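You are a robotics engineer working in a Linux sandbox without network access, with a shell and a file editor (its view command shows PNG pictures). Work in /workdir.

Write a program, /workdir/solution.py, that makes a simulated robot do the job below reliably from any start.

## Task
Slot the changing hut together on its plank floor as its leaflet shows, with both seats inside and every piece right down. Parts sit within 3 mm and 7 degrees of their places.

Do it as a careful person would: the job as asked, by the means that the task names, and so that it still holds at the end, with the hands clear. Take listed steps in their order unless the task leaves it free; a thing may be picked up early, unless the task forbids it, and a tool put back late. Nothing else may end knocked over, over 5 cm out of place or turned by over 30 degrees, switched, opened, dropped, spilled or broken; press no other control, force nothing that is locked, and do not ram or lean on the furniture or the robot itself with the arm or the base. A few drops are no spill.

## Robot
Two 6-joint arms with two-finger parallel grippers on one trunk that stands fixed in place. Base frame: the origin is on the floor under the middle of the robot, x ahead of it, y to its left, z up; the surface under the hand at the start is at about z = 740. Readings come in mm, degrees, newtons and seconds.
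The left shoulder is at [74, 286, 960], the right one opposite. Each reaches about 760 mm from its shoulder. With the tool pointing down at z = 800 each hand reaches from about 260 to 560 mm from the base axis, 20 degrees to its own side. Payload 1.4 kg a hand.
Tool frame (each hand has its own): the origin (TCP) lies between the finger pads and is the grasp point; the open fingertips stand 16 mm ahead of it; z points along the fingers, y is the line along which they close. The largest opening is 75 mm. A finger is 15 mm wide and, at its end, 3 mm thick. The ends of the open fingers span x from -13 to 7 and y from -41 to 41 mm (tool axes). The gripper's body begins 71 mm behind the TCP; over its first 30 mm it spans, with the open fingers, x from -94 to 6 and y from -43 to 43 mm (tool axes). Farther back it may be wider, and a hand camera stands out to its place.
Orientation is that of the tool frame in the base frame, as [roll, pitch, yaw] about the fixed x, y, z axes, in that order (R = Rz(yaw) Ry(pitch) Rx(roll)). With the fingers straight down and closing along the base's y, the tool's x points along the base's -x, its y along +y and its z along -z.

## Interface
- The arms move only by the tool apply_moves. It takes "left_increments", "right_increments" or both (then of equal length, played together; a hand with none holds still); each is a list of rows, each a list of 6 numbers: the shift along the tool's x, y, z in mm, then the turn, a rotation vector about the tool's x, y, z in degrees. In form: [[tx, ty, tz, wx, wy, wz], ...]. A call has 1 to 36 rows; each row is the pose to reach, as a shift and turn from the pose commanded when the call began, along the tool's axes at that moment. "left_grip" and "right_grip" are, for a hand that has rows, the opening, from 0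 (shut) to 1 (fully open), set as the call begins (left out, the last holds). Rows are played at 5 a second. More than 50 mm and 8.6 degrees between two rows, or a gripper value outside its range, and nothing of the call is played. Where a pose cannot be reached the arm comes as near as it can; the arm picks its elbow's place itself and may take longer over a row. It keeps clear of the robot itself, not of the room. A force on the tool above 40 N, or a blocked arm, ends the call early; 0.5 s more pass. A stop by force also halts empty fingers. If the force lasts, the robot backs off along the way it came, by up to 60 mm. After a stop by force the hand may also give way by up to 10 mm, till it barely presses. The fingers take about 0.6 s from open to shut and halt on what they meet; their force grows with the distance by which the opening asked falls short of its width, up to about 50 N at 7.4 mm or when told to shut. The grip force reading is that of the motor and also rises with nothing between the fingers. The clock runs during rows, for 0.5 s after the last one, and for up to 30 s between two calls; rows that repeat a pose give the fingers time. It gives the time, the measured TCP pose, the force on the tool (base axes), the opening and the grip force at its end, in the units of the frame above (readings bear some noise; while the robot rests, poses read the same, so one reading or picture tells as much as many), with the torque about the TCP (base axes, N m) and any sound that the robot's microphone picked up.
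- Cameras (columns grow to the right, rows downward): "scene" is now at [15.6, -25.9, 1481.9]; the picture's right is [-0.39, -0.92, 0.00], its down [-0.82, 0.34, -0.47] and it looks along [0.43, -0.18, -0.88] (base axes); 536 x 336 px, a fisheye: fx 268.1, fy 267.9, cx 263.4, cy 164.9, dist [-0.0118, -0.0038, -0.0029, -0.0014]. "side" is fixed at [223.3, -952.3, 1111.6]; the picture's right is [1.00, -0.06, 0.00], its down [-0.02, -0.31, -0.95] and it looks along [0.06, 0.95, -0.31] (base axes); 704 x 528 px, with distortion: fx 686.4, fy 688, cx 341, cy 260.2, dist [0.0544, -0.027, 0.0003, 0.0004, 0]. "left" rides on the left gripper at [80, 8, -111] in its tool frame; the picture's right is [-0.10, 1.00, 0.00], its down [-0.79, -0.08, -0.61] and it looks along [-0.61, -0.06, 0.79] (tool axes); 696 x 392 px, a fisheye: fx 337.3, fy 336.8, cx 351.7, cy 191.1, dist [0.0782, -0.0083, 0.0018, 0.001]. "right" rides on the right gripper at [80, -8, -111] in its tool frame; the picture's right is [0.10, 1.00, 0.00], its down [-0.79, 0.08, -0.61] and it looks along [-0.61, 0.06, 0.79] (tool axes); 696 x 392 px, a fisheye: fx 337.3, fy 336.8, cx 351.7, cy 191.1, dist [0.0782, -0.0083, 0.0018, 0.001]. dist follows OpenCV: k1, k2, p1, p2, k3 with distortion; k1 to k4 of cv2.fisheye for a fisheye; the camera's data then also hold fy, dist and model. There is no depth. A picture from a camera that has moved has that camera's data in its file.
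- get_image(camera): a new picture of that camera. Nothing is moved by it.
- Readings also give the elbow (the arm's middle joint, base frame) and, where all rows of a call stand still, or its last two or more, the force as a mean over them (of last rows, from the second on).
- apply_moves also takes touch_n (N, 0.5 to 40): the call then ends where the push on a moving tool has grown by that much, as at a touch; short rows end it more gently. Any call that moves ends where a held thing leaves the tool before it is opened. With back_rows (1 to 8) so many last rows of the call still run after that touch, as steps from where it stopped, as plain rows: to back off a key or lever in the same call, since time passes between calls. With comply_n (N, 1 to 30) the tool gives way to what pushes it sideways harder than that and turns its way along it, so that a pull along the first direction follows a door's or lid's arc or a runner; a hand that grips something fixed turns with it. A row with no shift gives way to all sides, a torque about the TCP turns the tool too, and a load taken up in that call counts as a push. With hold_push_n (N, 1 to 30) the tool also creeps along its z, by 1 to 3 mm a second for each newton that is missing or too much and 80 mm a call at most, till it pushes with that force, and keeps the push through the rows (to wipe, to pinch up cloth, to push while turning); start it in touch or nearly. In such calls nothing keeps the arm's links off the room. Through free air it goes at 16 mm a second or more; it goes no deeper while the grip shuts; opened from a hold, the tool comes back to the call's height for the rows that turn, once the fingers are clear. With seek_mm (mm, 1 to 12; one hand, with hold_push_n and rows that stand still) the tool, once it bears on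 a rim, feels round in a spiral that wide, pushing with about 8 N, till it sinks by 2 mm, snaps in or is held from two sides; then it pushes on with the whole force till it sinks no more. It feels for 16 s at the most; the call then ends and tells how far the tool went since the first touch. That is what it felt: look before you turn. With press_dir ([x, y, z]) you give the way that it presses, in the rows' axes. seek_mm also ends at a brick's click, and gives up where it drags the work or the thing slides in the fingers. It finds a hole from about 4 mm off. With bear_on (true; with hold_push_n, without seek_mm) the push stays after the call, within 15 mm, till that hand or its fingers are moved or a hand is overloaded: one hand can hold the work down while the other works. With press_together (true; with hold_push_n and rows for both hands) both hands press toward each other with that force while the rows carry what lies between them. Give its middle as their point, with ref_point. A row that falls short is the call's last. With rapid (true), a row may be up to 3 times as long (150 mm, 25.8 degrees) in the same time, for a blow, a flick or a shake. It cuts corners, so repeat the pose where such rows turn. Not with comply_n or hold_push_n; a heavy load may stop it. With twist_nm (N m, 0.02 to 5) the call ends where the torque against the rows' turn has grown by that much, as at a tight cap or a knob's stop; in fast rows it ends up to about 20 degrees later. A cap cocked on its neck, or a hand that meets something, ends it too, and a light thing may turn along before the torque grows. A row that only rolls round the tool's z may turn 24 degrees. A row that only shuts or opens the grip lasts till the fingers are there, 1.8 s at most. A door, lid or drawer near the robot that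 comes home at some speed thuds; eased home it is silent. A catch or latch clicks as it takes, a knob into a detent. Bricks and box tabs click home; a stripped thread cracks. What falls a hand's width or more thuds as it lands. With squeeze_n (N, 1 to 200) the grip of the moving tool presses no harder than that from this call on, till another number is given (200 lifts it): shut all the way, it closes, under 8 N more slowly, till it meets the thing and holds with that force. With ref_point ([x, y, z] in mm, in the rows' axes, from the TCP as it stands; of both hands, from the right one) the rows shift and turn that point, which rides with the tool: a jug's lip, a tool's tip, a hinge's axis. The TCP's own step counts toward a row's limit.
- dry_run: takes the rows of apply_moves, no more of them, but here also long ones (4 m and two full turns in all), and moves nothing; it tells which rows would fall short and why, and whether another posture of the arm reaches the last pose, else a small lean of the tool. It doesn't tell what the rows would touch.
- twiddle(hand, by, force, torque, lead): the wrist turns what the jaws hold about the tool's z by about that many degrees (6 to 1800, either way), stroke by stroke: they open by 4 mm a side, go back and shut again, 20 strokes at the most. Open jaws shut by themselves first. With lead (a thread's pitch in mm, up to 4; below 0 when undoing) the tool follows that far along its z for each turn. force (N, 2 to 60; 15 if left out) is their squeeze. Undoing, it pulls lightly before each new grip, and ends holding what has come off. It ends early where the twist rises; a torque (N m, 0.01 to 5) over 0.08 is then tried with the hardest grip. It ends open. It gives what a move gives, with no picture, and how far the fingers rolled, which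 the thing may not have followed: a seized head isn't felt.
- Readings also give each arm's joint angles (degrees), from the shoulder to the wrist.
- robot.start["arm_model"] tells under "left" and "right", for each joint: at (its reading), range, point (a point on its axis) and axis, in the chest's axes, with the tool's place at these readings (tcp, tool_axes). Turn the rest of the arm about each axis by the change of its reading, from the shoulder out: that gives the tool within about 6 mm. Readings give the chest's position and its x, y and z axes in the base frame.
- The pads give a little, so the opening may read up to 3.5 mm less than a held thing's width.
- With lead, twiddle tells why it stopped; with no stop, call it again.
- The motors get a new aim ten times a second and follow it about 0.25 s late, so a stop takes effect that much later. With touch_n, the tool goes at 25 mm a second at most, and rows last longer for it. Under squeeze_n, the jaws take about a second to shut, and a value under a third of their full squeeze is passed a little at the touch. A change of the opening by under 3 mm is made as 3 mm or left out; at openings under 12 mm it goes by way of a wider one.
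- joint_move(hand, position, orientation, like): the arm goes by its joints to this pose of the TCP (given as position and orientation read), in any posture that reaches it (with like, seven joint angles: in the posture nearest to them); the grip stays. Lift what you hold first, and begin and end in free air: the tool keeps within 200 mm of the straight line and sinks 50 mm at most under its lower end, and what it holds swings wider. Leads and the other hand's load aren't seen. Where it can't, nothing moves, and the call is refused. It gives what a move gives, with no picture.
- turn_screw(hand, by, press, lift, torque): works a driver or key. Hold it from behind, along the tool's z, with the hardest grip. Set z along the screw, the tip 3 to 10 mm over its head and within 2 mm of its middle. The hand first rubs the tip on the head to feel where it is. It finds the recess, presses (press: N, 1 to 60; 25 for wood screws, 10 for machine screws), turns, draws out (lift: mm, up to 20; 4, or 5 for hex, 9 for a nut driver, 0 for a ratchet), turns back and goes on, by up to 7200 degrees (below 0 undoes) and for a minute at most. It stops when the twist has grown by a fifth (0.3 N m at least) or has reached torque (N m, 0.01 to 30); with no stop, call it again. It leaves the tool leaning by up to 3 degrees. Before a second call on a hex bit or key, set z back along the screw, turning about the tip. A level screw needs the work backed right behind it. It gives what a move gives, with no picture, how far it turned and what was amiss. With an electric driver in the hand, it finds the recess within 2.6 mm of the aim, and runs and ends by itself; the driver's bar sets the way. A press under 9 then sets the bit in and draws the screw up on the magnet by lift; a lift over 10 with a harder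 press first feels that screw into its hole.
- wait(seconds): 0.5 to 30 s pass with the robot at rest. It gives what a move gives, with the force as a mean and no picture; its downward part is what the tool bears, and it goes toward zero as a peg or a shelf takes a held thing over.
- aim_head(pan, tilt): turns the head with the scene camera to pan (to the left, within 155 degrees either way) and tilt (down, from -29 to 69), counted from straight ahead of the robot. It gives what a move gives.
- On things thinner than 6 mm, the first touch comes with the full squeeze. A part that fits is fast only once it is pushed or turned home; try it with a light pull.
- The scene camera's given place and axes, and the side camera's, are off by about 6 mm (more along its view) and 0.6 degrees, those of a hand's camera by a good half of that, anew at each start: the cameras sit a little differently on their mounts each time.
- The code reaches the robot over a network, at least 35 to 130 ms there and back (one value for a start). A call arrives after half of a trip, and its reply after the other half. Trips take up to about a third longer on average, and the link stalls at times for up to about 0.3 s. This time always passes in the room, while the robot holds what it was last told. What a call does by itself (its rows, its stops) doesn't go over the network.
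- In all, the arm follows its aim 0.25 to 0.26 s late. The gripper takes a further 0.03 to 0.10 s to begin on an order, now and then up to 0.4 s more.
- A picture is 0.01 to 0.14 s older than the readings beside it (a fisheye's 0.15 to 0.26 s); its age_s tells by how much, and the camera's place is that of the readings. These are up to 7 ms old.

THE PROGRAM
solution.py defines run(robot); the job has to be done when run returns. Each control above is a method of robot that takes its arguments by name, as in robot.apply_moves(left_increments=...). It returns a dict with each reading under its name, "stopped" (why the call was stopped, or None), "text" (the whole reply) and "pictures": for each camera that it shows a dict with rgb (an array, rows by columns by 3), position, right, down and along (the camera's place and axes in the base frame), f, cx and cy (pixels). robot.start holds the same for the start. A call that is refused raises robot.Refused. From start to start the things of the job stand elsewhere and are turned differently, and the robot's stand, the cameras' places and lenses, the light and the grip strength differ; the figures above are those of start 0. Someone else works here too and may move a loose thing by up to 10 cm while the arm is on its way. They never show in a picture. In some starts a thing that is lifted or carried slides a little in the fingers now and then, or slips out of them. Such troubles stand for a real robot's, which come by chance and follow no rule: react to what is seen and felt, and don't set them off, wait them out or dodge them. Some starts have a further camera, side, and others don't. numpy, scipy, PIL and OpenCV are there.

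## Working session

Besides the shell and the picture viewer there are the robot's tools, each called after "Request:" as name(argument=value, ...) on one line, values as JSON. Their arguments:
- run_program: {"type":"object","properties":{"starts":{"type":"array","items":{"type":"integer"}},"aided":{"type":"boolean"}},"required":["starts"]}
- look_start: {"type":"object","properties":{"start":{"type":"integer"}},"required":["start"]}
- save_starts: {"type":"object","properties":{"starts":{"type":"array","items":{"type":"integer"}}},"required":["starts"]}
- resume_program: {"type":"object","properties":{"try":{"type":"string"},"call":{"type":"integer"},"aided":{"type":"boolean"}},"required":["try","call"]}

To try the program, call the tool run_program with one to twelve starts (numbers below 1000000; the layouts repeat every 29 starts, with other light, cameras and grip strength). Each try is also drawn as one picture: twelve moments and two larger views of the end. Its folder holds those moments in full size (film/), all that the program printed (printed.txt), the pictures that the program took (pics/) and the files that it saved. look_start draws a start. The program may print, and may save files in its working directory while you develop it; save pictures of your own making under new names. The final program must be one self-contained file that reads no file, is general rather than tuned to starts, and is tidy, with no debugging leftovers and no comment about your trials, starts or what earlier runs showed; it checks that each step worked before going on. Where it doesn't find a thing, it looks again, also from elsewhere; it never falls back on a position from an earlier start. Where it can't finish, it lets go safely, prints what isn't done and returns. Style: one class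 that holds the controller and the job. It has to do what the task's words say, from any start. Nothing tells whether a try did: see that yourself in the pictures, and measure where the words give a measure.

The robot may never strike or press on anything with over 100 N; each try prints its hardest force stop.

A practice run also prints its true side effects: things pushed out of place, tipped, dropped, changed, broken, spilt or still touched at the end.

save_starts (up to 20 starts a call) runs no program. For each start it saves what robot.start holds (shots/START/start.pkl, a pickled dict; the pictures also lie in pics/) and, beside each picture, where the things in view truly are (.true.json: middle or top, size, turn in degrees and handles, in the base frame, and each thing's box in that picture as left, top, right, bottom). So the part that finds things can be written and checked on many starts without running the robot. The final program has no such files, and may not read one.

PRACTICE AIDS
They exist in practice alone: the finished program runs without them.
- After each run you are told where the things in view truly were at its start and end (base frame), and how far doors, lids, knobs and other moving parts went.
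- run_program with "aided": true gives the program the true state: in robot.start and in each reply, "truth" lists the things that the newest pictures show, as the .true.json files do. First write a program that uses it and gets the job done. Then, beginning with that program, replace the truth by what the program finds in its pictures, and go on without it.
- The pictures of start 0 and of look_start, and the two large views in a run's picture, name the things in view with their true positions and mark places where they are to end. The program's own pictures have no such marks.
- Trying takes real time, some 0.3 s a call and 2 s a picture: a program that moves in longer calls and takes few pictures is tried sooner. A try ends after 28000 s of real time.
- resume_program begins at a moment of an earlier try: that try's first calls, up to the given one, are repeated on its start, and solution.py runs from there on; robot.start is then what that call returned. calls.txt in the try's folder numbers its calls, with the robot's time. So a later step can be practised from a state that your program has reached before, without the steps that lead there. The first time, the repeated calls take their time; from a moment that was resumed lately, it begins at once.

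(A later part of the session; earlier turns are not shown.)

```bash
cd /workdir; cat dev/src/10_job.py dev/src/15_arms.py
```

```text
class HutBuilder:
    """The controller for both arms, and the job."""

    def __init__(self, robot):
        self.robot = robot
        self.lenses = {}
        self.base = flat(-435, 30, -762)                # the robot's base frame; a guess until the floor is found
        self.board, self.beam = body(shape(board_faces()), SAME), body(shape(box(*BEAM, BLACK)), self.base, masks=True)
        self.finger = {side: shape(finger_faces(side)) for side in (-1, 1)}
        self.finger_skin = {side: skin(finger_faces(side), 4) for side in (-1, 1)}
        self.palm, self.palm_skin = [shape(faces) for faces in palm_blocks()], skin(sum(palm_blocks(), []), 10)
        self.parts = leaflet_steps()
        self.arms = [self.arm_of(name) for name in ("left", "right")]

    # ------------------------------------------------------------- the job

    def build(self):
        todo = list(self.parts)
        try:
            self.get_bearings()
            while todo:
                self.install(todo[0])
                todo.pop(0)
        except Trouble as trouble:
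            print(f"Not done: {', '.join(part.name for part in todo)} ({trouble}).")
        else:
            print("The hut is built.")
        for arm in self.arms:
            self.travel(arm, PARKED)

    def get_bearings(self):
        """Finds the floor, and how each hand and its camera truly lie."""
        for arm in self.arms:
            self.follow(arm, list(np.linspace(arm.aim, PARKED, 20)), 28)
        self.find_floor()
        for arm, y in zip(self.arms, (130, -130)):
            self.update(arm)
            mounted = found = False
            solids = self.obstacles() + [block(-300, 200, -500, 500, -20, 70)]
            for angles in self.viewpoints(arm, np.array([-60, y, 0]), solids, np.sign(y) * np.array([-20, -50, 0]),
                                          (10, 30), (300, 350, 400)):
                self.travel(arm, angles)
                mounted = mounted or self.find_camera(arm)
                found = mounted and self.look([arm])[0].found
                if found:
                    break
            if not found:
                raise Trouble(f"the {arm.name} hand's camera does not show the floor")

    def install(self, part):
        """Takes one piece to its place in the hut, trying again after any trouble."""
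        part.setbacks, move = {}, None
        for _ in range(8):
            try:
                if not any(arm.part for arm in self.arms):
                    if part.pose is None:
                        self.find(part)
                    move = self.plan(part)
                    self.pick(move)
                self.put(move)
                if move.final:
                    return
            except Trouble as trouble:
                print(f"The {part.name}: {trouble}.")
                self.recover(part)
        raise Trouble(f"the {part.name} would not go in")

    def recover(self, part):
        for arm in self.arms:
            if arm.part and arm.gap < .8:
                arm.part, part.pose, part.loose = None, None, True

    def pick(self, move):
        """Takes hold of the piece and lifts it, with the other hand placed to watch."""
        arm, part, grip = move.arm, move.part, move.grip
        watcher, vantage = self.other(arm), self.vantage(move)
        self.fingers(arm, 75 if part.loose else grip.width + 24)
        self.travel(arm, move.postures[4])
        if vantage is not None:
            self.fingers(watcher, 75)
            self.travel(watcher, vantage)
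        self.settle(arm, arm.aim)
        expected = part.pose
        view, = self.look([arm], part, (3, 3, 1.5, 1, 1, 3) if part.loose else (.3, .3, .3, 1.5, .3, .3))
        if part.loose and not part.seen and not (view.found and self.spot(part, arm, view)):
            part.pose = None
            raise Trouble("it is no longer where it was seen")
        if norm(difference(expected, part.pose)) > 12:
            raise Trouble("it has moved")
        self.fingers(arm, grip.width + 16)
        self.glide(arm, part.pose @ grip.pose)
        self.fingers(arm, 0)
        if not max(.8, grip.width - 4) < arm.gap < grip.width + 2:
            self.let_go(arm, grip.width)
            raise Trouble("the fingers missed it")
        lifted = self.lifted(part)
        arm.part, arm.hold = part, inv(grip.pose)
        self.glide(arm, lifted @ grip.pose, settle=False)

    def put(self, move):
        """Carries the piece over its place, lines it up, sinks it home, lets go and checks that it sits."""
        arm, part, goal = move.arm, move.part, move.goal
        eyes = [self.other(arm), arm]
        angles, _ = self.solve(arm, raised(goal, part.entries[0] + 12), move.postures[1], arm.hold)
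        self.travel(arm, angles)
        self.settle(arm, angles)
        self.look(eyes, part, (4, .7, 4, .5, 3, .5))
        for _ in range(5):
            for entry in part.entries:
                self.line_up(arm, raised(goal, entry), eyes)
            if self.sink(arm, goal, eyes):
                break
            self.glide(arm, raised(goal, part.entries[0] + 4), arm.hold)
        else:
            raise Trouble("it does not sink home")
        self.let_go(arm, move.grip.width)
        part.loose = not move.final and bool(part.lies)
        self.look(eyes, part, (1, 1, 1.5, 2, 1, 1))
        if move.final and not self.sits(part):
            raise Trouble("it does not sit right")

    def line_up(self, arm, pose, eyes):
        """Corrects the held piece till the cameras see it at this pose."""
        part = arm.part
        for _ in range(7):
            self.glide(arm, pose, arm.hold)
            if (np.abs(six(inv(pose) @ part.pose)) < 1.3 * part.slack).all():
                self.look(eyes, part, (1.5, .4, 1.5, .3, 1, .3), improve=False)
                if (np.abs(six(inv(pose) @ part.pose)) < part.slack).all():
                    return

    def sink(self, arm, goal, eyes):
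        """Lowers the held piece in steps, shaking it a little, and presses it home. Tells whether it got there."""
        part = arm.part
        for height in list(np.arange(part.entries[-1] - 9, 3, -12)) + [-4]:
            for _ in range(2):
                self.glide(arm, raised(goal, height), arm.hold, free=False)
                if part.pose[2, 3] < goal[2, 3] + max(height + 3.5, 2):
                    break
            else:
                return False
        self.look(eyes, part, (1.5, .4, 1.5, .3, 1, .3), improve=False)
        return part.pose[2, 3] < goal[2, 3] + 2

    def let_go(self, arm, width):
        """Opens the fingers a little and draws them straight back."""
        self.fingers(arm, width + 10)
        arm.part = None
        self.glide(arm, self.posture(arm, arm.aim).tool @ frame((0, 0, -60)), settle=False)

    @staticmethod
    def sits(part):
        """Whether a piece was seen in its place, with room to spare to the 3 mm and 7 degrees allowed."""
        middle = frame(part.skin.mean(0) * (0, 0, 1))
        misses = [difference(part.goal @ flat(0, 0, 0, turn) @ middle, part.pose @ middle) for turn in part.turns]
        return part.seen and any(norm(miss[:3]) < 2.6 and norm(miss[3:]) < 6 for miss in misses)

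    # ---------------------------------------------------------------- arms

    def arm_of(self, name):
        """An arm's geometry, and what is known so far of how its true place differs from its readings."""
        start = self.robot.start
        model = start["arm_model"][name]
        chest, tool = frame(start["chest position"]), frame(model["tcp"])
        chest[:3, :3], tool[:3, :3] = (Rotation.from_matrix(np.transpose(axes)).as_matrix()
                                       for axes in (start["chest axes"], model["tool_axes"]))
        axes, limits = np.array(model["axis"])[JOINTS], np.array(model["range"])[JOINTS]
        doubts = [2] * 6 + [0, .3, .4, 1.5, 1.5, 0] + [.5] * 6 + [7] * 3 + [.5] * 3 + [1.5] * 3 + [.4] * 3
        arm = Record(name=name, chest=chest, flange=tool, axes=axes / norm(axes, axis=1, keepdims=True),
                     points=np.array(model["point"])[JOINTS], rest=np.array(model["at"])[JOINTS],
                     low=limits[:, 0] + (3, 3, 28, 2, 3, 3), high=limits[:, 1] - (3, 3, 3, 2, 3, 3),
                     errors=np.zeros(len(doubts)), doubt=np.diag(np.square(doubts)), rest_error=np.zeros(6),
                     seen=NEUTRAL, part=None, hold=None)
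        self.read(arm, start)
        arm.aim = arm.angles
        arm.mount = inv(self.posture(arm, arm.angles).read) @ self.base @ self.view_of(name, start["pictures"][name]).reading
        return arm

    def posture(self, arm, angles):
        """Where the motors put the tool at these angles (read), and where it then truly is (tool)."""
        pose, axes, points = self.base @ arm.chest, np.empty((6, 3)), np.empty((6, 3))
        for i, turn in enumerate(angles - arm.rest):
            axes[i], points[i] = pose[:3, :3] @ arm.axes[i], apply(pose, arm.points[i])
            joint = frame(turn=arm.axes[i] * turn)
            joint[:3, 3] = arm.points[i] - joint[:3, :3] @ arm.points[i]
            pose = pose @ joint
        read = pose @ arm.flange
        rates = twists(axes, points, read[:3, 3])
        masses = np.array([points[2], points[3], apply(read, (-35, 0, -100))])
        levers = cross(axes[:, None], masses - points[:, None])[..., 2]
        loads = (levers * (np.arange(6)[:, None] < (2, 3, 6))).sum(1) / 100
        shifts, own = np.eye(6), np.zeros((6, 6))
        shifts[:, 3:] = twists(np.eye(3), 0, read[:3, 3])
        own[:3, :3] = own[3:, 3:] = read[:3, :3]
        terms = np.hstack([rates, rates * loads, rates * (angles - NEUTRAL) / 100, shifts, own])
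        nearness = np.exp(-((angles - arm.seen) ** 2).sum() / 40 ** 2)
        return Record(read=read, tool=displaced(read, terms @ arm.errors + nearness * arm.rest_error),
                      axes=axes, points=points, rates=rates, terms=terms)

    def spread(self, arm):
        """How far the tool may be from where it is thought to be, as a covariance."""
        terms = self.posture(arm, arm.angles).terms
        return terms @ arm.doubt @ terms.T + np.diag(np.square([.9] * 3 + [.3] * 3))

    def learn(self, arm, tool, improve):
        """Takes note of the tool's true pose; with improve, also of the joints' offsets and sag that it tells of."""
        posture = self.posture(arm, arm.angles)
        error = difference(posture.read, tool)
        if improve:
            gain = arm.doubt @ posture.terms.T @ inv(self.spread(arm))
            arm.errors = arm.errors + gain @ (error - posture.terms @ arm.errors)
            arm.doubt = arm.doubt - gain @ posture.terms @ arm.doubt
        arm.rest_error, arm.seen = error - posture.terms @ arm.errors, arm.angles
        self.update(arm)

    def update(self, arm):
        arm.tool = self.posture(arm, arm.angles).tool
        if arm.part:
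            arm.part.pose = arm.tool @ arm.hold

    def read(self, arm, reply):
        """Takes an arm's readings. The tool's pose is read more finely than the joints, so it refines them."""
        pose = frame(reply[arm.name + "_position"])
        pose[:3, :3] = Rotation.from_euler("xyz", reply[arm.name + "_orientation"], degrees=True).as_matrix()
        angles = np.array(reply[arm.name + "_joint angles"])[JOINTS]
        posture = self.posture(arm, angles)
        miss = posture.rates.T @ difference(posture.read, self.base @ pose)
        arm.angles = angles + np.linalg.solve(posture.rates.T @ posture.rates + np.eye(6), miss)
        arm.gap = reply[arm.name + "_finger_gap"]
        self.update(arm)

    def solve(self, arm, goal, angles=NEUTRAL, hold=SAME):
        """Joint angles that bring the tool, or what it holds, to the goal, and the miss. At a limit the turn gives way."""
        weights = np.array([1, 1, 1, .3, .3, .3])
        for _ in range(30):
            posture = self.posture(arm, angles)
            pose = posture.tool @ hold
            miss, rates = difference(pose, goal), twists(posture.axes, posture.points, pose[:3, 3]) * weights[:, None]
            for _ in range(4):
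                step = np.linalg.solve(rates.T @ rates + 1e-3 * np.eye(6), rates.T @ (miss * weights))
                blocked = (angles <= arm.low) & (step < 0) | (angles >= arm.high) & (step > 0)
                if not blocked.any():
                    break
                rates[:, blocked] = 0
            size = np.abs(step).max()
            angles = np.clip(angles + step * 20 / max(size, 20), arm.low, arm.high)
            if size < .02:
                break
        return angles, miss

    # -------------------------------------------------------------- moving

    def play(self, arm, path, **options):
        """Commands one set of joint angles after the other."""
        for first in range(0, len(path), 36):
            command = inv(self.posture(arm, arm.aim).read)
            rows = [six(command @ self.posture(arm, angles).read).tolist() for angles in path[first:first + 36]]
            reply = self.robot.apply_moves(**{arm.name + "_increments": rows}, **options)
            arm.aim = path[first + len(rows) - 1]
            for each in self.arms:
                self.read(each, reply)
            if reply["stopped"] or "out of reach" in reply["text"]:
                arm.aim = arm.angles
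                raise Trouble(f"the {arm.name} arm stopped short ({reply['stopped'] or 'out of reach'})")

    def lengths(self, arm, path):
        """The way along a path, in mm, with a degree counted as 5 mm."""
        poses = [self.posture(arm, angles).read for angles in path]
        steps = np.array([difference(a, b) for a, b in zip(poses, poses[1:])]).reshape(-1, 2, 3)
        return np.r_[0, np.cumsum((norm(steps, axis=2) * (1, 5)).max(1) + 1e-6)]

    def follow(self, arm, path, pace):
        """Goes along a path by about pace mm a row, leading each joint by what its friction holds it back."""
        lengths = self.lengths(arm, path)
        if lengths[-1] < 1:
            return
        speeds = np.ones(int(lengths[-1] / pace) + 3)
        speeds[[0, -1]], speeds[[1, -2]] = .3, .7
        ways = np.r_[0, np.cumsum(speeds)] * lengths[-1] / speeds.sum()
        rows = np.stack([np.interp(ways, lengths, joint) for joint in np.transpose(path)], 1)
        rows = rows[1:] + .8 * FRICTION * np.clip(np.diff(rows, axis=0) / .03, -1, 1)
        self.play(arm, list(rows) + [rows[-1], path[-1]])

    def settle(self, arm, angles, free=True, swing=1.4):
        """Shakes the joints ever less about these angles, so that friction no longer holds them off."""
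        axes = self.posture(arm, angles).axes
        signs = np.sign([1, 1, -axes[1] @ axes[2], -axes[1] @ axes[3], 1, -axes[0] @ axes[5] + 1e-9])
        swings = np.linspace(swing, .7, 20) * np.resize([-1, -1, 1, 1], 20)
        self.play(arm, [angles + size * signs * FRICTION for size in swings] + [angles])
        if free:
            arm.aim = arm.aim + .5 * (arm.angles - arm.aim)

    def line(self, arm, angles, goal, hold=SAME):
        """Joint angles along the straight line from a posture to a goal."""
        start = self.posture(arm, angles).tool @ hold
        step, path = difference(start, goal), [angles]
        for share in np.linspace(0, 1, int(norm(step[:3]) / 15) + 2)[1:]:
            path.append(self.solve(arm, displaced(start, share * step), path[-1], hold)[0])
        return path

    def glide(self, arm, goal, hold=SAME, settle=True, free=True):
        """Brings the tool, or what it holds, straight and slowly to the goal."""
        path = self.line(arm, arm.aim, goal, hold)
        self.follow(arm, path, 8)
        if settle:
            self.settle(arm, path[-1], free)

    def travel(self, arm, angles):
        """Takes an arm to a posture by a clear way; if there is none, the other arm makes room."""
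        path = self.route(arm, angles)
        other = self.other(arm)
        if path is None and not other.part:
            self.follow(other, self.route(other, PARKED) or [other.aim, other.aim], 28)
            path = self.route(arm, angles)
        if path is None:
            raise Trouble(f"the {arm.name} arm has no clear way")
        self.follow(arm, path, 28)

    def fingers(self, arm, gap, **options):
        self.play(arm, [arm.aim] * 3, **{arm.name + "_grip": min(gap / 75, 1)}, **options)

    def other(self, arm):
        return self.arms[arm is self.arms[0]]
```

```bash
cd /workdir; cat dev/src/17_plan.py dev/src/25_seeing.py dev/src/90_run.py
```

```text
    # ------------------------------------------------------------ planning

    def hand(self, tool, gap):
        """The bodies of a gripper."""
        fingers = [body(mesh, tool @ frame((0, side * gap / 2, 0)), masks=True) for side, mesh in self.finger.items()]
        return fingers + [body(mesh, tool, masks=True) for mesh in self.palm]

    def bulk(self, arm, angles, gap):
        """An arm as convex solids."""
        posture = self.posture(arm, angles)
        joints = np.vstack([posture.points[0] - (0, 0, 60), posture.points[1:5]])
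        cube = np.array(list(product((-32, 32), repeat=3)))
        return ([b.shape.planes @ inv(b.pose) for b in self.hand(posture.tool, gap)]
                + [hull(joints[i:i + 2, None] + cube) for i in range(4)])

    def obstacles(self, without=None):
        """The table with all that stands on it, room for the leaflet and the other toys, and the robot's body."""
        leaflet = hull([(x, y, z) for y in (-900, 900) for x, z in ((140, -22), (340, 245), (340, -22))])
        fixed = [block(*extent[:6]) for extent in GROUND] + [leaflet, block(-400, 400, -900, -475, -22, 90)]
        robot = [block(*BEAM), block(20, 105, 255, 345, 860, 1000), block(20, 105, -345, -255, 860, 1000)]
        return (fixed + [planes @ inv(self.base) for planes in robot]
                + [p.shape.planes @ inv(p.pose) for p in self.parts if p is not without and p.pose is not None])

    @staticmethod
    def distance(points, solids):
        """For each point, about how far it is from the nearest solid."""
        planes = np.vstack(solids).astype("f4")
        heights = planes[:, :3] @ points.T.astype("f4") + planes[:, 3:]
        ends = np.cumsum([len(s) for s in solids])
        return np.min([heights[end - len(s):end].max(0) for s, end in zip(solids, ends)], 0)

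    def clearance(self, arm, angles, gap, solids, load=False):
        """The room around an arm, and with load around its piece. Wrist and camera are to keep more than the fingers."""
        posture = self.posture(arm, angles)
        hand = np.vstack([points + (0, side * gap / 2, 0) for side, points in self.finger_skin.items()] + [self.palm_skin])
        links = np.vstack([np.linspace(*posture.points[i:i + 2], 8) for i in (2, 3)])
        points = [apply(posture.tool, hand), links]
        margins = [np.clip(-hand[:, 2] / 15, 0, 8), np.full(len(links), 45)]
        if load and arm.part:
            points.append(apply(posture.tool @ arm.hold, arm.part.skin))
            margins.append(np.zeros(len(points[-1])))
        room = (self.distance(np.vstack(points), solids) - np.concatenate(margins)).min()
        commanded = self.distance(apply(inv(self.base) @ posture.read, hand), [self.beam.shape.planes]).min()
        return room if commanded > 6 else min(room, commanded - 6)

    def route(self, arm, angles):
        """The lowest way up, across and down that keeps clear of everything, or None."""
        other = self.other(arm)
        solids = self.obstacles(arm.part) + self.bulk(other, other.angles, other.gap)
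        ends = [[arm.aim], [angles]]
        rooms = [self.clearance(arm, end[0], arm.gap, solids, True) for end in ends]
        best, least = None, -12
        for height in (-50, 50, 80, 110, 140, 170, 200, 240, 280):
            for end in ends:
                pose = self.posture(arm, end[-1]).tool
                if pose[2, 3] < height:
                    end += self.line(arm, end[-1], raised(pose, height - pose[2, 3]))[1:]
            count = int(np.abs(ends[0][-1] - ends[1][-1]).max() / 2.5) + 2
            path = ends[0][:-1] + list(np.linspace(ends[0][-1], ends[1][-1], count)) + ends[1][-2::-1]
            ways = self.lengths(arm, path)
            needs = np.minimum(np.minimum(rooms[0] + .2 * ways, rooms[1] + .2 * (ways[-1] - ways)) - 2, 20)
            spare = 0
            for i in np.random.default_rng(0).permutation(len(path)):
                room = self.clearance(arm, path[i], arm.gap, solids, True)
                spare = min(spare, room - needs[i] if room >= min(needs[i], 4) else -np.inf)
                if spare <= least:
                    break
            if spare > least:
                best, least = path, spare
            if least > -1:
                break
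        return best

    @staticmethod
    def lifted(part):
        """Where a piece is first lifted to."""
        return raised(part.pose, 24)

    def rate(self, move, solids, bound):
        """The cost of a move: its grip, the tilt that the arm's reach forces on it, and how tight the room is."""
        part, grip = move.part, move.grip
        cost, angles, move.postures = move.cost, NEUTRAL, []
        back = grip.pose @ frame((0, 0, -60))
        stations = [(move.goal @ grip.pose, 1.5), (raised(move.goal, part.entries[0] + 8) @ grip.pose, 5),
                    (move.goal @ back, 15), (part.pose @ grip.pose, 13), (part.pose @ back, 15),
                    (self.lifted(part) @ grip.pose, 15)]
        for i, (pose, tilt) in enumerate(stations):
            angles, miss = self.solve(move.arm, pose, NEUTRAL if i == 3 else angles)
            if norm(miss[:3]) > 1 or norm(miss[3:]) > tilt:
                return np.inf
            cost += 8 * norm(miss[3:]) / tilt
            move.postures.append(angles)
            if cost > bound:
                return np.inf
        room = min(self.clearance(move.arm, angles, grip.width + (10 if i < 3 else 16), solids)
                   for i, angles in enumerate(move.postures))
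        return cost + 12 / (room + 1) if room > .5 else np.inf

    def plan(self, part):
        """The hand, grip and place for a piece's next move: its place in the hut or, failing that, a stop on the way."""
        solids = self.obstacles(part)
        for goals in [[part.goal @ flat(0, 0, 0, turn) for turn in part.turns]] + part.stops:
            moves = [Record(part=part, arm=arm, grip=grip, goal=goal, cost=grip.cost + part.setbacks.get(id(grip), 0),
                            final=goals is not part.stops and np.allclose(goal[:3, 3], part.goal[:3, 3]))
                     for arm, grip, goal in product(self.arms, part.grips, goals)
                     if norm(difference(part.pose, goal)) > 15
                     and max((part.pose @ grip.pose)[2, 2], (goal @ grip.pose)[2, 2]) < -.3]
            best, least = None, np.inf
            for move in sorted(moves, key=lambda move: move.cost):
                if move.cost + .5 > least:
                    break
                cost = self.rate(move, solids, least)
                if cost < least:
                    best, least = move, cost
            if best:
                return best
        raise Trouble("no hand can take it to its place")

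    def viewpoints(self, arm, point, solids, yaws, pitches, distances):
        """Clear postures in which a hand's camera sees the point just below the open fingers."""
        for yaw, pitch in product(yaws, pitches):
            turn = hand_pose((0, 0, 0), yaw, pitch)
            for distance in distances:
                sight = arm.mount[:3, 3] + distance * np.array([-.41, 0, .91])
                angles, miss = self.solve(arm, frame(point - apply(turn, sight)) @ turn)
                if norm(miss) < 5 and self.clearance(arm, angles, 75, solids) > 25:
                    yield angles
                    break

    def vantage(self, move):
        """The posture from which the free hand's camera best sees what the working hand's own camera can't."""
        arm, watcher, part = move.arm, self.other(move.arm), move.part
        solids = self.obstacles() + [s for angles in move.postures for s in self.bulk(arm, angles, 40)]
        solids += [part.shape.planes @ inv(raised(move.goal, height)) for height in (0, part.entries[0] + 20)]
        pose = raised(move.goal, part.entries[-1] / 2)
        tool = pose @ move.grip.pose
        things = [(part.shape, pose)] + [(b.shape, b.pose) for b in self.hand(tool, move.grip.width) + [self.beam] + [
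            p for p in self.parts if p is not part and p.pose is not None and norm(p.pose[:2, 3]) < 150]]
        point = apply(pose, (0, 0, part.skin[:, 2].mean() / 2))

        def worth(angles):
            seat = self.posture(watcher, angles).tool
            camera = seat @ watcher.mount
            own = [(b.shape, b.pose) for b in self.hand(seat, 75)]
            seen = (self.render(self.lenses[watcher.name], camera, things + own)[2] == 0).sum()
            sight = (point - camera[:3, 3]) / norm(point - camera[:3, 3])
            return np.sqrt(seen) * (.3 + abs(sight @ tool[:3, 1]))

        inward = -np.sign(self.posture(watcher, NEUTRAL).points[0, 1] - self.base[1, 3])
        postures = self.viewpoints(watcher, point, solids, inward * np.arange(0, 131, 20), (10, 25, 40), (210, 260, 320))
        return max(postures, key=worth, default=None)

    # -------------------------------------------------------------- seeing

    def picture(self, camera):
        return self.view_of(camera, self.robot.get_image(camera=camera)["pictures"][camera])

    def find_floor(self):
        """Finds the plank floor in the head's picture. The robot's own beam shows how the camera truly sits."""
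        for pan, tilt, yaws in (0, 69, [0]), (-15, 62, [0, -8, 8]), (15, 62, [0, -16, 16]):
            self.robot.aim_head(pan=pan, tilt=tilt)
            view = self.picture("scene")
            results = []
            for yaw, x, y in product(yaws, (360, 440, 520), (-120, -30, 60)):
                view.pose = view.reading
                board, beam = body(self.board.shape, flat(x, y, 762, yaw), 1), body(self.beam.shape, SAME, 0, True)
                place = self.unknown(board.pose, (20, 20, 2, .2, .2, 1.5), board)
                self.fit([(view, [board, beam])], [place], True, (5, 3))
                beam.weight = .5
                self.fit([(view, [board, beam])], [self.unknown(board.pose, (15, 15, 1, .1, .1, 1), board),
                                                   self.unknown(view.pose, (5, 5, 7, .5, .5, .5), view)], False, (8, 4, 3))
                results.append((board.score, board.pose))
            score, pose = max(results, key=lambda result: result[0])
            if score > .45:
                self.base = self.beam.pose = inv(pose)
                return
        raise Trouble("the plank floor is not to be seen")

    def find_camera(self, arm):
        """Finds how a hand's camera sits, from the open fingers in its picture."""
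        view = self.picture(arm.name)
        view.pose = arm.mount
        hand = self.hand(SAME, arm.gap)
        for finger in hand[:2]:
            finger.weight = 1
        self.fit([(view, hand)], [self.unknown(SAME, (3, 3, 3, .05, .05, .05), view)], True, (6, 3))
        if min(finger.score for finger in hand[:2]) < .55:
            return False
        arm.mount = view.pose
        return True

    def look(self, arms, part=None, spread=None, improve=True):
        """Takes a picture with each of these hands, and finds where the hands and, within spread, the piece truly are.

        Gives the views. The piece is left with its score, and keeps its pose if it was not recognised.
        """
        views = [self.picture(arm.name) for arm in arms]
        hands = {arm.name: self.hand(arm.tool, arm.gap) for arm in self.arms}
        parts = [p for p in self.parts if p.pose is not None]
        bodies = [self.board, self.beam] + parts + [b for hand in hands.values() for b in hand]

        def weigh(scenery, chosen):
            self.board.weight = scenery
            for p in parts:
                doubtful = p is part or any(p is arm.part for arm in self.arms)
                p.weight, p.masks = chosen * (p is part) if doubtful else .2 * scenery * (not p.loose), doubtful

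        weigh(1, 0)
        places = [self.find_hand(arm, view, bodies, hands[arm.name]) for arm, view in zip(arms, views)]
        if part:
            before = part.pose
            scenes = [(view, bodies) for view in views]
            holder = [p.pose for arm, p in zip(arms, places) if arm.part is part]
            for stage, scenery in enumerate((0, 1)):
                weigh(scenery, 1)
                shift = self.unknown(holder[0] if holder else part.pose, spread, part)
                loose = [self.unknown(p.pose, p.left * (1 + 3 * stage * p.found), *p.moves) for p in places]
                self.fit(scenes, [shift] + loose, stage == 0, (4, 3) if stage else (7,))
                for place, moved in zip(places, loose):
                    place.pose = moved.pose
            part.seen = part.score > .5 and part.count > 12
        for arm, view, place in zip(arms, views, places):
            view.found = place.found
            if part and arm.part is part and part.seen:
                arm.hold = inv(place.pose) @ part.pose
            if place.found or arm.part is part and part and part.seen:
                self.learn(arm, place.pose, improve and place.found)
            self.update(arm)
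        if part and not part.seen and not holder:
            part.pose = before
        return views

    def find_hand(self, arm, view, bodies, hand):
        """Moves a hand, with its camera and its piece, till the board lies on its picture."""
        moves = [view] + hand + [arm.part] * bool(arm.part)
        view.pose = arm.tool @ arm.mount
        poses = [thing.pose for thing in moves]
        own = np.kron(np.eye(2), arm.tool[:3, :3])
        spread = np.linalg.cholesky(own.T @ self.spread(arm) @ own)
        for scale in 1, 2.5:
            place = self.unknown(arm.tool, scale * spread, *moves)
            self.fit([(view, bodies)], [place], True, (6, 3) if norm(spread[:3]) < 5 else (8, 4, 3))
            place.found = self.board.score > .55 and self.board.count > 60
            if place.found:
                return place
            for thing, pose in zip(moves, poses):
                thing.pose = pose
        place.pose, place.left = arm.tool, spread
        return place

    def patches(self, view, colour):
        """The pixels whose hue is nearer to this colour than to any other of the scene."""
        palette = np.array([colour] + [c for c in PALETTE if c != colour], float)
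        shades = self.tones((palette[:, None, None] * np.array([1, .7, .45])[:, None, None]).reshape(-1, 1, 3), .01)
        grey = np.abs(view.drawing - np.array(GREY)).max(2) < 3
        cast = np.median(view.tones[grey], 0) - self.tones(np.array([[GREY]]), 1)[0, 0] if grey.sum() > 500 else 0
        hues = (view.tones - cast)[..., 1:]
        nearest = np.argmin([((hues - shade) ** 2).sum(2) for shade in shades[:, 0, 1:]], 0)
        return cv2.morphologyEx((nearest < 3).astype("u1"), cv2.MORPH_OPEN, np.ones((2, 2)))

    @staticmethod
    def ground(x, y):
        return max(top for x0, x1, y0, y1, _, top, _ in GROUND if x0 < x < x1 and y0 < y < y1)

    def spot(self, part, arm, view):
        """Looks for a loose piece among the patches of its colour, trying each way that it may lie."""
        mask = self.patches(view, part.colour)
        others = [self.board, self.beam] + [p for p in self.parts if p is not part and p.pose is not None]
        others = [body(b.shape, b.pose) for b in others] + self.hand(arm.tool, arm.gap)
        twins = [(p.shape, p.pose) for p in self.parts if p.colour == part.colour and p is not part and p.pose is not None]
        known = cv2.dilate((self.render(view.lens, view.pose, twins)[2][::2, ::2] >= 0).astype("u1"), np.ones((15, 15)))
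        count, labels, stats, _ = cv2.connectedComponentsWithStats(cv2.dilate(mask * (1 - known), np.ones((7, 7))))
        painted_on = part.shape.rims[np.repeat((part.shape.colours == part.colour).all(1), np.diff(part.shape.starts))]
        best, most = None, .3
        for label in 1 + np.argsort(-stats[1:, cv2.CC_STAT_AREA])[:8]:
            patch = (labels == label) & (mask > 0)
            if patch.sum() < 60:
                continue
            rays = unproject(view.lens, np.argwhere(patch)[:, ::-1]) @ view.pose[:3, :3].T
            for lie in part.lies:
                level = apply(lie, painted_on).mean(0)
                points = view.pose[:3, 3] + rays * (level[2] - 18 - view.pose[2, 3]) / rays[:, 2:]
                x, y, _ = points.mean(0)
                if not (-300 < x < 200 and -480 < y < 480):
                    continue
                long = np.linalg.eigh(np.cov(points[:, :2].T))[1][:, 1]
                pose = flat(x, y, self.ground(x, y), np.degrees(np.arctan2(long[1], long[0]))) @ frame(-level * (1, 1, 0))
                guess = body(part.shape, pose @ lie, 1)
                size = np.ptp(part.skin[:, 0])
                for spread in (size / 7, size / 7, 2, .1, .1, 6), (2, 2, 2, .5, .5, 2):
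                    self.fit([(view, others + [guess])], [self.unknown(guess.pose @ inv(lie), spread, guess)], True, (5, 3))
                drawn = self.patches(Record(tones=self.tones(view.drawing, .6), drawing=view.drawing), part.colour)
                drawn = (drawn > known) & (cv2.dilate(patch.astype("u1"), np.ones((41, 41))) > 0)
                worth = guess.score * (guess.count > 20) * (drawn & patch).sum() / (drawn | patch).sum()
                if worth > most:
                    best, most = guess.pose, worth
        if best is not None:
            part.pose = best
        return best is not None

    def find(self, part):
        """Looks for a piece from one viewpoint after the other, and notes what else turns up there."""
        left, right = self.arms
        lookouts = [(right, -110, -200), (right, -150, -360), (right, -140, -60), (right, -20, -330), (left, -120, 120),
                    (right, 40, -120), (left, 0, 260), (right, -170, -250), (right, -100, -420)]
        for yaws, (arm, x, y) in product(([0, 30, -30], [70, -70, 50, -50]), lookouts):
            postures = self.viewpoints(arm, np.array([x, y, -16]), self.obstacles() + [block(-300, 200, -500, 500, -20, 60)],
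                                       yaws, (-10, 5, 20, 35), (290, 340))
            angles = next(postures, None)
            if angles is None or arm.part:
                continue
            self.fingers(arm, 75)
            self.travel(arm, angles)
            view, = self.look([arm])
            for missing in (p for p in self.parts if p.pose is None and view.found):
                self.spot(missing, arm, view)
            if part.pose is not None:
                return
        raise Trouble("it is not to be seen")


def run(robot):
    HutBuilder(robot).build()
```

```bash
cd /workdir; cat dev/src/20_vision.py; cat dev/trace.py
```

```text
    # ------------------------------------------------------------ pictures

    def lens_of(self, camera, picture):
        """A camera's optics, with four rays for each pixel."""
        if camera not in self.lenses:
            height, width = picture["rgb"].shape[:2]
            lens = Record(poly=np.r_[np.asarray(picture["dist"])[3::-1], 1], size=(width, height),
                          focal=np.array([picture["f"], picture["fy"]]), centre=np.array([picture["cx"], picture["cy"]]))
            row, column = np.mgrid[:2 * height, :2 * width]
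            pixels = np.stack([column / 2 - .25 + (row % 2 - .5) / 4, row / 2 - .25 - (column % 2 - .5) / 4], -1)
            rays = unproject(lens, pixels).astype("f4")
            lens.ray_x, lens.ray_y = rays[..., 0].copy(), rays[..., 1].copy()
            self.lenses[camera] = lens
        return self.lenses[camera]

    @staticmethod
    def tones(rgb, blur):
        """Brightness and two colour contrasts on a log scale, which light and shade shift but don't stretch."""
        logs = np.log(cv2.GaussianBlur(rgb.astype("f4"), (0, 0), blur) + 25)
        return logs @ np.array([[.33, 1, .5], [.33, -1, .5], [.33, 0, -1]], "f4")

    @staticmethod
    def slopes(tones):
        return np.stack([cv2.Sobel(tones, -1, 1, 0) / 8, cv2.Sobel(tones, -1, 0, 1) / 8], -1)

    def view_of(self, camera, picture):
        reading = np.eye(4)
        axes = np.array([picture["right"], picture["down"], picture["along"]]).T
        reading[:3, :3], reading[:3, 3] = Rotation.from_matrix(axes).as_matrix(), picture["position"]
        return Record(camera=camera, lens=self.lens_of(camera, picture), rgb=picture["rgb"], reading=reading,
                      tones=self.tones(picture["rgb"], .6), pose=None)

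    @staticmethod
    def render(lens, camera_pose, things):
        """Draws (shape, pose) pairs. Gives the picture and, for each ray, 1 / depth and the thing it meets."""
        nearness = np.zeros(lens.ray_x.shape, "f4")
        label = np.zeros(lens.ray_x.shape, "i2")
        colours, owners = [TABLE], [-1]
        to_camera = inv(camera_pose)
        for index, (mesh, pose) in enumerate(things):
            seen = to_camera @ pose
            rims, normals = apply(seen, mesh.rims), mesh.normals @ seen[:3, :3].T
            offsets = (normals * rims[mesh.starts[:-1]]).sum(1)
            pixels = 2 * project(lens, rims)
            low, high = (f.reduceat(pixels, mesh.starts[:-1]) for f in (np.minimum, np.maximum))
            margin = 3 + (high - low).max(1, keepdims=True) ** 2 / 8000
            low, high = (np.clip(v, 0, 2 * np.array(lens.size)).astype(int) for v in (low - margin, high + margin))
            ahead = np.maximum.reduceat(rims[:, 2], mesh.starts[:-1]) > 5
            upness = mesh.normals @ pose[2, :3]
            shaded = mesh.colours * np.interp(upness, (-1, 0, 1), (.4, .55, 1))[:, None]
            for i in np.flatnonzero((offsets < -1e-3) & ahead & (high > low).all(1)):
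                window = np.s_[low[i, 1]:high[i, 1], low[i, 0]:high[i, 0]]
                x, y = lens.ray_x[window], lens.ray_y[window]
                corners = rims[mesh.starts[i]:mesh.starts[i + 1]:4].tolist()
                a, b, c = (normals[i] / offsets[i]).tolist()
                near = a * x + b * y + c
                hit = near > (0 if mesh.opening[i] else nearness[window])
                for (px, py, pz), (qx, qy, qz) in zip(corners, corners[1:] + corners[:1]):
                    hit &= (py * qz - pz * qy) * x + (pz * qx - px * qz) * y <= py * qx - px * qy
                np.copyto(nearness[window], 0 if mesh.opening[i] else near, where=hit)
                np.copyto(label[window], len(colours), where=hit)
                colours.append(shaded[i])
                owners.append(index)
        image = cv2.resize(np.array(colours).astype("u1")[label], lens.size, interpolation=cv2.INTER_AREA)
        return image, nearness, np.array(owners, "i1")[label]

    @staticmethod
    def profiles(tones, pixels, normals, reach):
        """The change of the tones across edges, from -reach to reach pixels."""
        steps = np.arange(-reach - .5, reach + 1)[None, :, None] * normals[:, None] + pixels[:, None]
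        along = normals[:, None, ::-1] * (1, -1)
        lines = sum(cv2.remap(tones, (steps + shift * along).astype("f4"), None, cv2.INTER_LINEAR,
                              borderMode=cv2.BORDER_REPLICATE) for shift in (-1, 0, 1))
        return np.diff(lines, axis=1) / 3

    def edges(self, view, bodies):
        """Points on the drawn edges of the bodies that have a weight, each with the profile it should show."""
        image, nearness, owner = self.render(view.lens, view.pose, [(b.shape, b.pose) for b in bodies])
        tones = self.tones(image, 1.0)
        slopes = self.slopes(tones)
        xx, xy, yy = (cv2.GaussianBlur((slopes[..., i] * slopes[..., j]).sum(2), (0, 0), 1.0)
                      for i, j in ((0, 0), (0, 1), (1, 1)))
        strength = np.sqrt((slopes ** 2).sum((2, 3)))
        straight = np.hypot(xx - yy, 2 * xy) > .6 * (xx + yy)
        height, width = strength.shape
        cells = (strength * straight)[:height // 4 * 4, :width // 4 * 4].reshape(height // 4, 4, -1, 4)
        cells = cells.swapaxes(1, 2).reshape(height // 4, -1, 16)
        row, column = np.nonzero(cells.max(2) > .02)
        best = cells[row, column].argmax(1)
        row, column = 4 * row + best // 4, 4 * column + best % 4
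        keep = (row > 4) & (row < height - 5) & (column > 4) & (column < width - 5)
        row, column = row[keep], column[keep]
        angle = np.arctan2(2 * xy[row, column], (xx - yy)[row, column]) / 2
        normals = np.stack([np.cos(angle), np.sin(angle)], 1)
        dx, dy = np.rint(normals).astype(int).T
        keep = strength[row, column] >= np.maximum(strength[row + dy, column + dx], strength[row - dy, column - dx])
        rows, columns = (np.stack([2 * v[:, None] + offset.ravel() for v, offset in
                                   zip((row, column), np.mgrid[-2:4, -2:4])]))
        near, owners = nearness[rows, columns], owner[rows, columns]
        body = owners[np.arange(len(row)), near.argmax(1)]
        weights = np.array([b.weight for b in bodies] + [0])
        masks = np.array([b.masks for b in bodies] + [False])
        masked = cv2.dilate(masks[owner[::2, ::2]].astype("u1"), np.ones((11, 11)))[row, column]
        keep &= (weights[body] > 0) & ((masked == 0) | masks[body])
        own = (owners == body[:, None]) & (near > .97 * near.max(1, keepdims=True))
        depth = own.sum(1) / ((near * own).sum(1) + 1e-9)
        pixels, normals, body = np.stack([column, row], 1)[keep].astype(float), normals[keep], body[keep]
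        found = Record(body=body, pixels=pixels, normals=normals, weight=weights[body], image=image,
                       points=apply(view.pose, unproject(view.lens, pixels) * depth[keep, None]), expected=None)
        if len(body):
            found.expected = self.profiles(tones, pixels, normals, 3)
            found.slope = np.einsum("nij,nj->ni", slopes[row, column][keep], normals)
        return found

    def matches(self, view, pixels, normals, expected, reach):
        """For each edge and each shift across it: how well its profile fits there, and the exact shift."""
        windows = np.lib.stride_tricks.sliding_window_view(self.profiles(view.tones, pixels, normals, reach + 4), 7, 1)
        expected = expected * np.hanning(11)[2:-2, None]
        size = norm(expected, axis=(1, 2))[:, None] + 1e-9
        overlap = np.einsum("nsck,nkc->ns", windows, expected) / size
        likeness = overlap / np.sqrt(np.einsum("nsck,nsck->ns", windows, windows) + (.35 * size) ** 2 + .02 ** 2)
        before, peak, after = overlap[:, :-2], overlap[:, 1:-1], overlap[:, 2:]
        quality = np.where((peak >= before) & (peak > after), np.clip(likeness[:, 1:-1], 0, 1) ** 3, 0)
        fraction = np.clip((after - before) / (2 * np.maximum(2 * peak - before - after, 1e-6)), -.5, .5)
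        return quality, np.arange(-reach, reach + 1) + fraction

    @staticmethod
    def align(quality, places, rates, weight, state):
        """The change of the unknowns that lays the edges on their matches, heeding ever nearer matches only."""
        change = np.zeros(len(state))
        for width in np.geomspace(.35 * quality.shape[1], .8, 10):
            belief = quality * np.exp(-.5 * ((places - (rates @ change)[:, None]) / width) ** 2)
            total = belief.sum(1)
            trust = weight * total / (total + .08) * belief.max(1) ** .3 / max(width, 1) ** 2
            information = rates.T @ (rates * trust[:, None]) + np.eye(len(state))
            change = np.linalg.solve(information, rates.T @ (trust * (belief * places).sum(1) / (total + 1e-9)) - state)
        misses = places - (rates @ change)[:, None]
        return change, information, (quality * np.exp(-.5 * (misses / 1.2) ** 2)).max(1)

    @staticmethod
    def motion(view, found, bodies, unknowns):
        """How the edge points move in the picture with each unknown, in pixels for each of its sigmas."""
        to_camera = inv(view.pose)
        seen = apply(to_camera, found.points)
        flow = np.stack([project(view.lens, seen + step) - project(view.lens, seen - step)
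                         for step in np.eye(3) / 2], -1) @ to_camera[:3, :3]
        columns = []
        for unknown in unknowns:
            moves = [any(b is m for m in unknown.moves) for b in bodies]
            sign = np.array(moves, float)[found.body] - any(view is m for m in unknown.moves)
            arm = found.points - unknown.pose[:3, 3]
            axes = unknown.pose[:3, :3].T
            shifts = np.concatenate([np.tile(axes, (len(arm), 1, 1)), np.radians(np.cross(axes, arm[:, None]))], 1)
            columns.append(sign[:, None, None] * (flow @ shifts.swapaxes(1, 2)) @ unknown.spread)
        return np.concatenate(columns, 2)

    def search(self, view, found, motion, state):
        """Tries a grid of larger steps along the least certain directions, refines the best ones, and picks one."""
        odds = found.weight * np.minimum(norm(found.slope, axis=1), .1) ** 2
        chosen = np.random.default_rng(0).choice(len(odds), min(len(odds), 400), False, odds / odds.sum())
        motion, pixels, normals = motion[chosen], found.pixels[chosen], found.normals[chosen]
        _, gains, directions = np.linalg.svd(motion.reshape(-1, motion.shape[2]) / np.sqrt(len(motion)), False)
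        gains, directions = gains[:4], directions[:4]
        cell = 2.
        while np.prod(2 * np.floor(3 * gains / cell) + 1) > 9000:
            cell *= 1.1
        counts = np.floor(3 * gains / cell).astype(int)
        grid = np.stack(np.meshgrid(*[np.arange(-n, n + 1) * cell / (g + 1e-9) for n, g in zip(counts, gains)],
                                    indexing="ij"), -1).reshape(-1, len(gains))
        grid = grid[norm(grid, axis=1) <= 3.3]
        steps = grid @ directions
        slopes = self.slopes(self.tones(view.rgb, .9))
        slopes /= np.sqrt((slopes ** 2).sum((2, 3), keepdims=True) + .03 ** 2)
        field = cv2.GaussianBlur(slopes.reshape(*slopes.shape[:2], 6), (0, 0), cell / 3)
        wanted = (found.slope[chosen, :, None] * normals[:, None]).reshape(-1, 6).astype("f4")
        wanted /= np.sqrt((wanted ** 2).sum(1, keepdims=True) + .03 ** 2)
        spots = np.rint(pixels + np.einsum("nij,hj->hni", motion, steps, optimize=True)).astype(int)
        spots = np.clip(spots, 0, np.array(view.lens.size) - 1)
        scores = np.einsum("hnc,nc->h", field[spots[..., 1], spots[..., 0]], wanted)
        scores *= 1 - .02 * ((steps + state) ** 2).sum(1)
        rates, weight = np.einsum("ni,nij->nj", normals, motion), found.weight[chosen]
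        results = []
        while len(results) < 14 and scores.max() > -np.inf:
            best = scores.argmax()
            scores[norm((grid - grid[best]) * gains, axis=1) < 1.5 * cell] = -np.inf
            step = steps[best]
            for reach in (int(cell) + 3, 3):
                matched = self.matches(view, pixels + motion @ step, normals, found.expected[chosen], reach)
                change, _, support = self.align(*matched, rates, weight, state + step)
                step = step + change
            results.append((support.mean() * (1 - .01 * ((step + state) ** 2).sum()), step))
        return max(results, key=lambda result: result[0])[1]

    def fit(self, views, unknowns, wide=False, passes=(6, 3)):
        """Moves cameras and bodies, within the unknowns' spreads, till the drawing lies on the pictures.

        views are (view, bodies) pairs. Each body is left with the share of its edges that were found (score),
        each unknown with what it has moved (step) and the spread that remains (left).
        """
        ends = np.cumsum([u.spread.shape[1] for u in unknowns])
        state = np.zeros(ends[-1])
        information = np.eye(len(state))

        def advance(change):
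            state[:] += change
            for unknown, part in zip(unknowns, np.split(change, ends[:-1])):
                shift = nudged(unknown.pose, unknown.spread @ part) @ inv(unknown.pose)
                for thing in [unknown] + unknown.moves:
                    thing.pose = shift @ thing.pose

        for view, bodies in views[:wide]:
            found = self.edges(view, bodies)
            if len(found.body) > 5:
                advance(self.search(view, found, self.motion(view, found, bodies, unknowns), state))
        for reach in passes:
            sets = [(view, bodies, self.edges(view, bodies)) for view, bodies in views]
            for view, bodies, found in sets:
                view.drawing = found.image
                for body in bodies:
                    body.score, body.count = 0, 0
            sets = [s for s in sets if len(s[2].body)]
            if not sets:
                break
            rates = np.vstack([np.einsum("ni,nij->nj", f.normals, self.motion(v, f, b, unknowns)) for v, b, f in sets])
            matched = [self.matches(v, f.pixels, f.normals, f.expected, reach) for v, _, f in sets]
            weight = np.concatenate([f.weight for _, _, f in sets])
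            change, information, support = self.align(*map(np.vstack, zip(*matched)), rates, weight, state)
            advance(change)
            good = support > .08
            names = np.concatenate([np.array([id(b) for b in bodies])[f.body] for _, bodies, f in sets])
            for body in (b for _, bodies, _ in sets for b in bodies):
                body.count = int((names == id(body)).sum())
                body.score = good[names == id(body)].sum() / max(body.count, 1)
            self.last_fit = Record(sets=sets, good=good, matched=matched, moved=rates @ change)
        covariance = inv(information)
        for unknown, part in zip(unknowns, np.split(np.arange(len(state)), ends[:-1])):
            unknown.step = unknown.spread @ state[part]
            unknown.left = unknown.spread @ np.linalg.cholesky(covariance[np.ix_(part, part)])

    @staticmethod
    def unknown(pose, spread, *moves):
        """A shift and turn along the axes of pose, of these cameras and bodies, with its sigmas."""
        spread = np.asarray(spread, float)
        return Record(pose=pose, spread=np.diag(spread) if spread.ndim == 1 else spread, moves=list(moves))


# ---- development tracing
import time as _time, pickle as _pickle, copy as _copy, traceback as _tb
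np.set_printoptions(precision=1, suppress=True, linewidth=200, floatmode="fixed")
_T = Record(f=None, log=[], t=0, t0=_time.time(), truth=None, pics=[], depth=0)
def _say(*a):
    print(f"[{_T.t:5.0f}|{_time.time()-_T.t0:4.0f}]", *a, file=_T.f, flush=True)
class _Robot:
    def __init__(s, r): s.r = r; s.start = r.start; s.Refused = r.Refused; s.n = 0
    def __getattr__(s, name):
        def call(**k):
            r = getattr(s.r, name)(**k); s.n += 1
            _T.t = r.get("time", _T.t)
            if r.get("truth"): _T.truth = r["truth"]
            if name == "get_image":
                p = r["pictures"][k["camera"]]
                _T.pics.append(({a: b for a, b in p.items() if a != "rgb"}, cv2.imencode(".png", p["rgb"])[1] if not hasattr(s.r, "mock") else cv2.imencode(".jpg", p["rgb"])[1]))
            else:
                _T.last = r
                _T.log.append(dict(kind="call", n=s.n, name=name, args=k, r={a: b for a, b in r.items() if a not in ("pictures", "truth", "text")}))
                if r.get("stopped") or "out of reach" in r["text"] or "sound" in r["text"]:
                    _say("  !!", s.n, r.get("stopped"), [x for x in r["text"].split("\n") if "reach" in x or "sound" in x])
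            return r
        return call
_AK = ("angles", "aim", "gap", "errors", "doubt", "rest_error", "seen", "mount", "hold", "tool")
def _state(b):
    return dict(base=b.base, parts=[(p.pose, p.loose) for p in b.parts],
                arms=[dict({k: getattr(a, k) for k in _AK}, part=[i for i, p in enumerate(b.parts) if p is a.part]) for a in b.arms])
def _wrap(name, after=None, before=None):
    f = getattr(HutBuilder, name)
    def g(self, *a, **k):
        x = before(self, *a, **k) if before else None
        r = f(self, *a, **k)
        if after: after(self, r, x, *a, **k)
        return r
    setattr(HutBuilder, name, g)
def _ang(T):
    yaw, p, r = Rotation.from_matrix(T[:3, :3] @ np.diag([-1, 1, -1])).as_euler("ZYX", degrees=True)
    return f"{T[:3,3]} y{yaw:.0f} p{-p:.0f} r{r:.0f}"
def _b_look(b, arms, part=None, spread=None, improve=True):
    _T.log.append(dict(kind="look", n=b.robot.n, pic=len(_T.pics), state=_state(b), arms=[a.name for a in arms], spread=spread, improve=improve,
                       part=[i for i, p in enumerate(b.parts) if p is part]))
    _T.scores = []
    return [a.tool for a in arms], part and part.pose, [a.hold for a in arms], len(_T.log) - 1
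def _a_look(b, views, x, arms, part=None, spread=None, improve=True):
    s = f"  look#{x[3]} c{b.robot.n} " + " ".join(f"{a.name[0]}{'' if v.found else '?'} {sc} {six(inv(t) @ a.tool)}" for a, v, t, sc in zip(arms, views, x[0], _T.scores))
    if part:
        s += f" | {part.score:.2f}/{part.count}"
        held = [(a, h) for a, h in zip(arms, x[2]) if a.part is part]
        s += f" inhand {six(held[0][0].hold @ inv(held[0][1]))}" if held else f" moved {six(inv(x[1]) @ part.pose)}"
        if getattr(_T, "move", None): s += f" togoal {six(inv(_T.move.goal) @ part.pose)}"
    _say(s)
_wrap("look", _a_look, _b_look)
_wrap("find_hand", lambda b, r, x, *a: _T.scores.append(f"{b.board.score:.2f}/{b.board.count}"))
def _a_plan(b, m, x, part):
    _T.move = m
    _say(f"PLAN c{b.robot.n} {part.name} {m.arm.name} final={m.final} cost {m.cost:.1f} w{m.grip.width} from {_ang(part.pose @ m.grip.pose)} to {_ang(m.goal @ m.grip.pose)} ({_time.time()-x:.1f}s)")
_wrap("plan", _a_plan, lambda *a: _time.time())
_wrap("vantage", lambda b, r, x, m: _say("  vantage", r is not None and _ang(b.posture(b.other(m.arm), r).tool), f"({_time.time()-x:.1f}s)"), lambda *a: _time.time())
_wrap("route", lambda b, r, x, arm, q: _say(f"  route {arm.name} ->", _ang(b.posture(arm, q).tool), r and f"top {max(b.posture(arm, a).tool[2,3] for a in r):.0f}", f"({_time.time()-x:.1f}s)"), lambda *a: _time.time())
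def _a_glide(b, r, x, arm, goal, hold=SAME, settle=True, free=True):
    _say(f"    glide c{b.robot.n} z{goal[2,3]:.0f} miss {six(inv(goal) @ arm.tool @ hold)} F {np.array(_T.last[arm.name + '_wrist_force'])}", "" if settle else "nosettle")
_wrap("glide", _a_glide)
_wrap("fingers", lambda b, r, x, arm, gap, **k: gap == 0 and _say(f"  shut c{b.robot.n} gap {arm.gap}"))
_wrap("find_floor", lambda b, r, x: _say("floor", six(inv(b.base))))
_wrap("find_camera", lambda b, r, x, arm: _say("mount", arm.name, r, arm.mount[:3, 3]))
_wrap("spot", lambda b, r, x, part, arm, view: _say("  spot", part.name, r, r and six(part.pose)))
_wrap("recover", None, lambda b, part, *a: _say("TROUBLE", _tb.format_exc().strip().split("\n")[-1]))
def run(robot):
    _T.f = open("trace.txt", "w")
    b = HutBuilder(_Robot(robot))
    try:
        (globals().get("dev_run") or HutBuilder.build)(b)
    finally:
        _say("END")
        _pickle.dump(dict(log=_T.log, pics=_T.pics, start={k: v for k, v in robot.start.items()}, end=_state(b)), open("log.pkl", "wb"))
```

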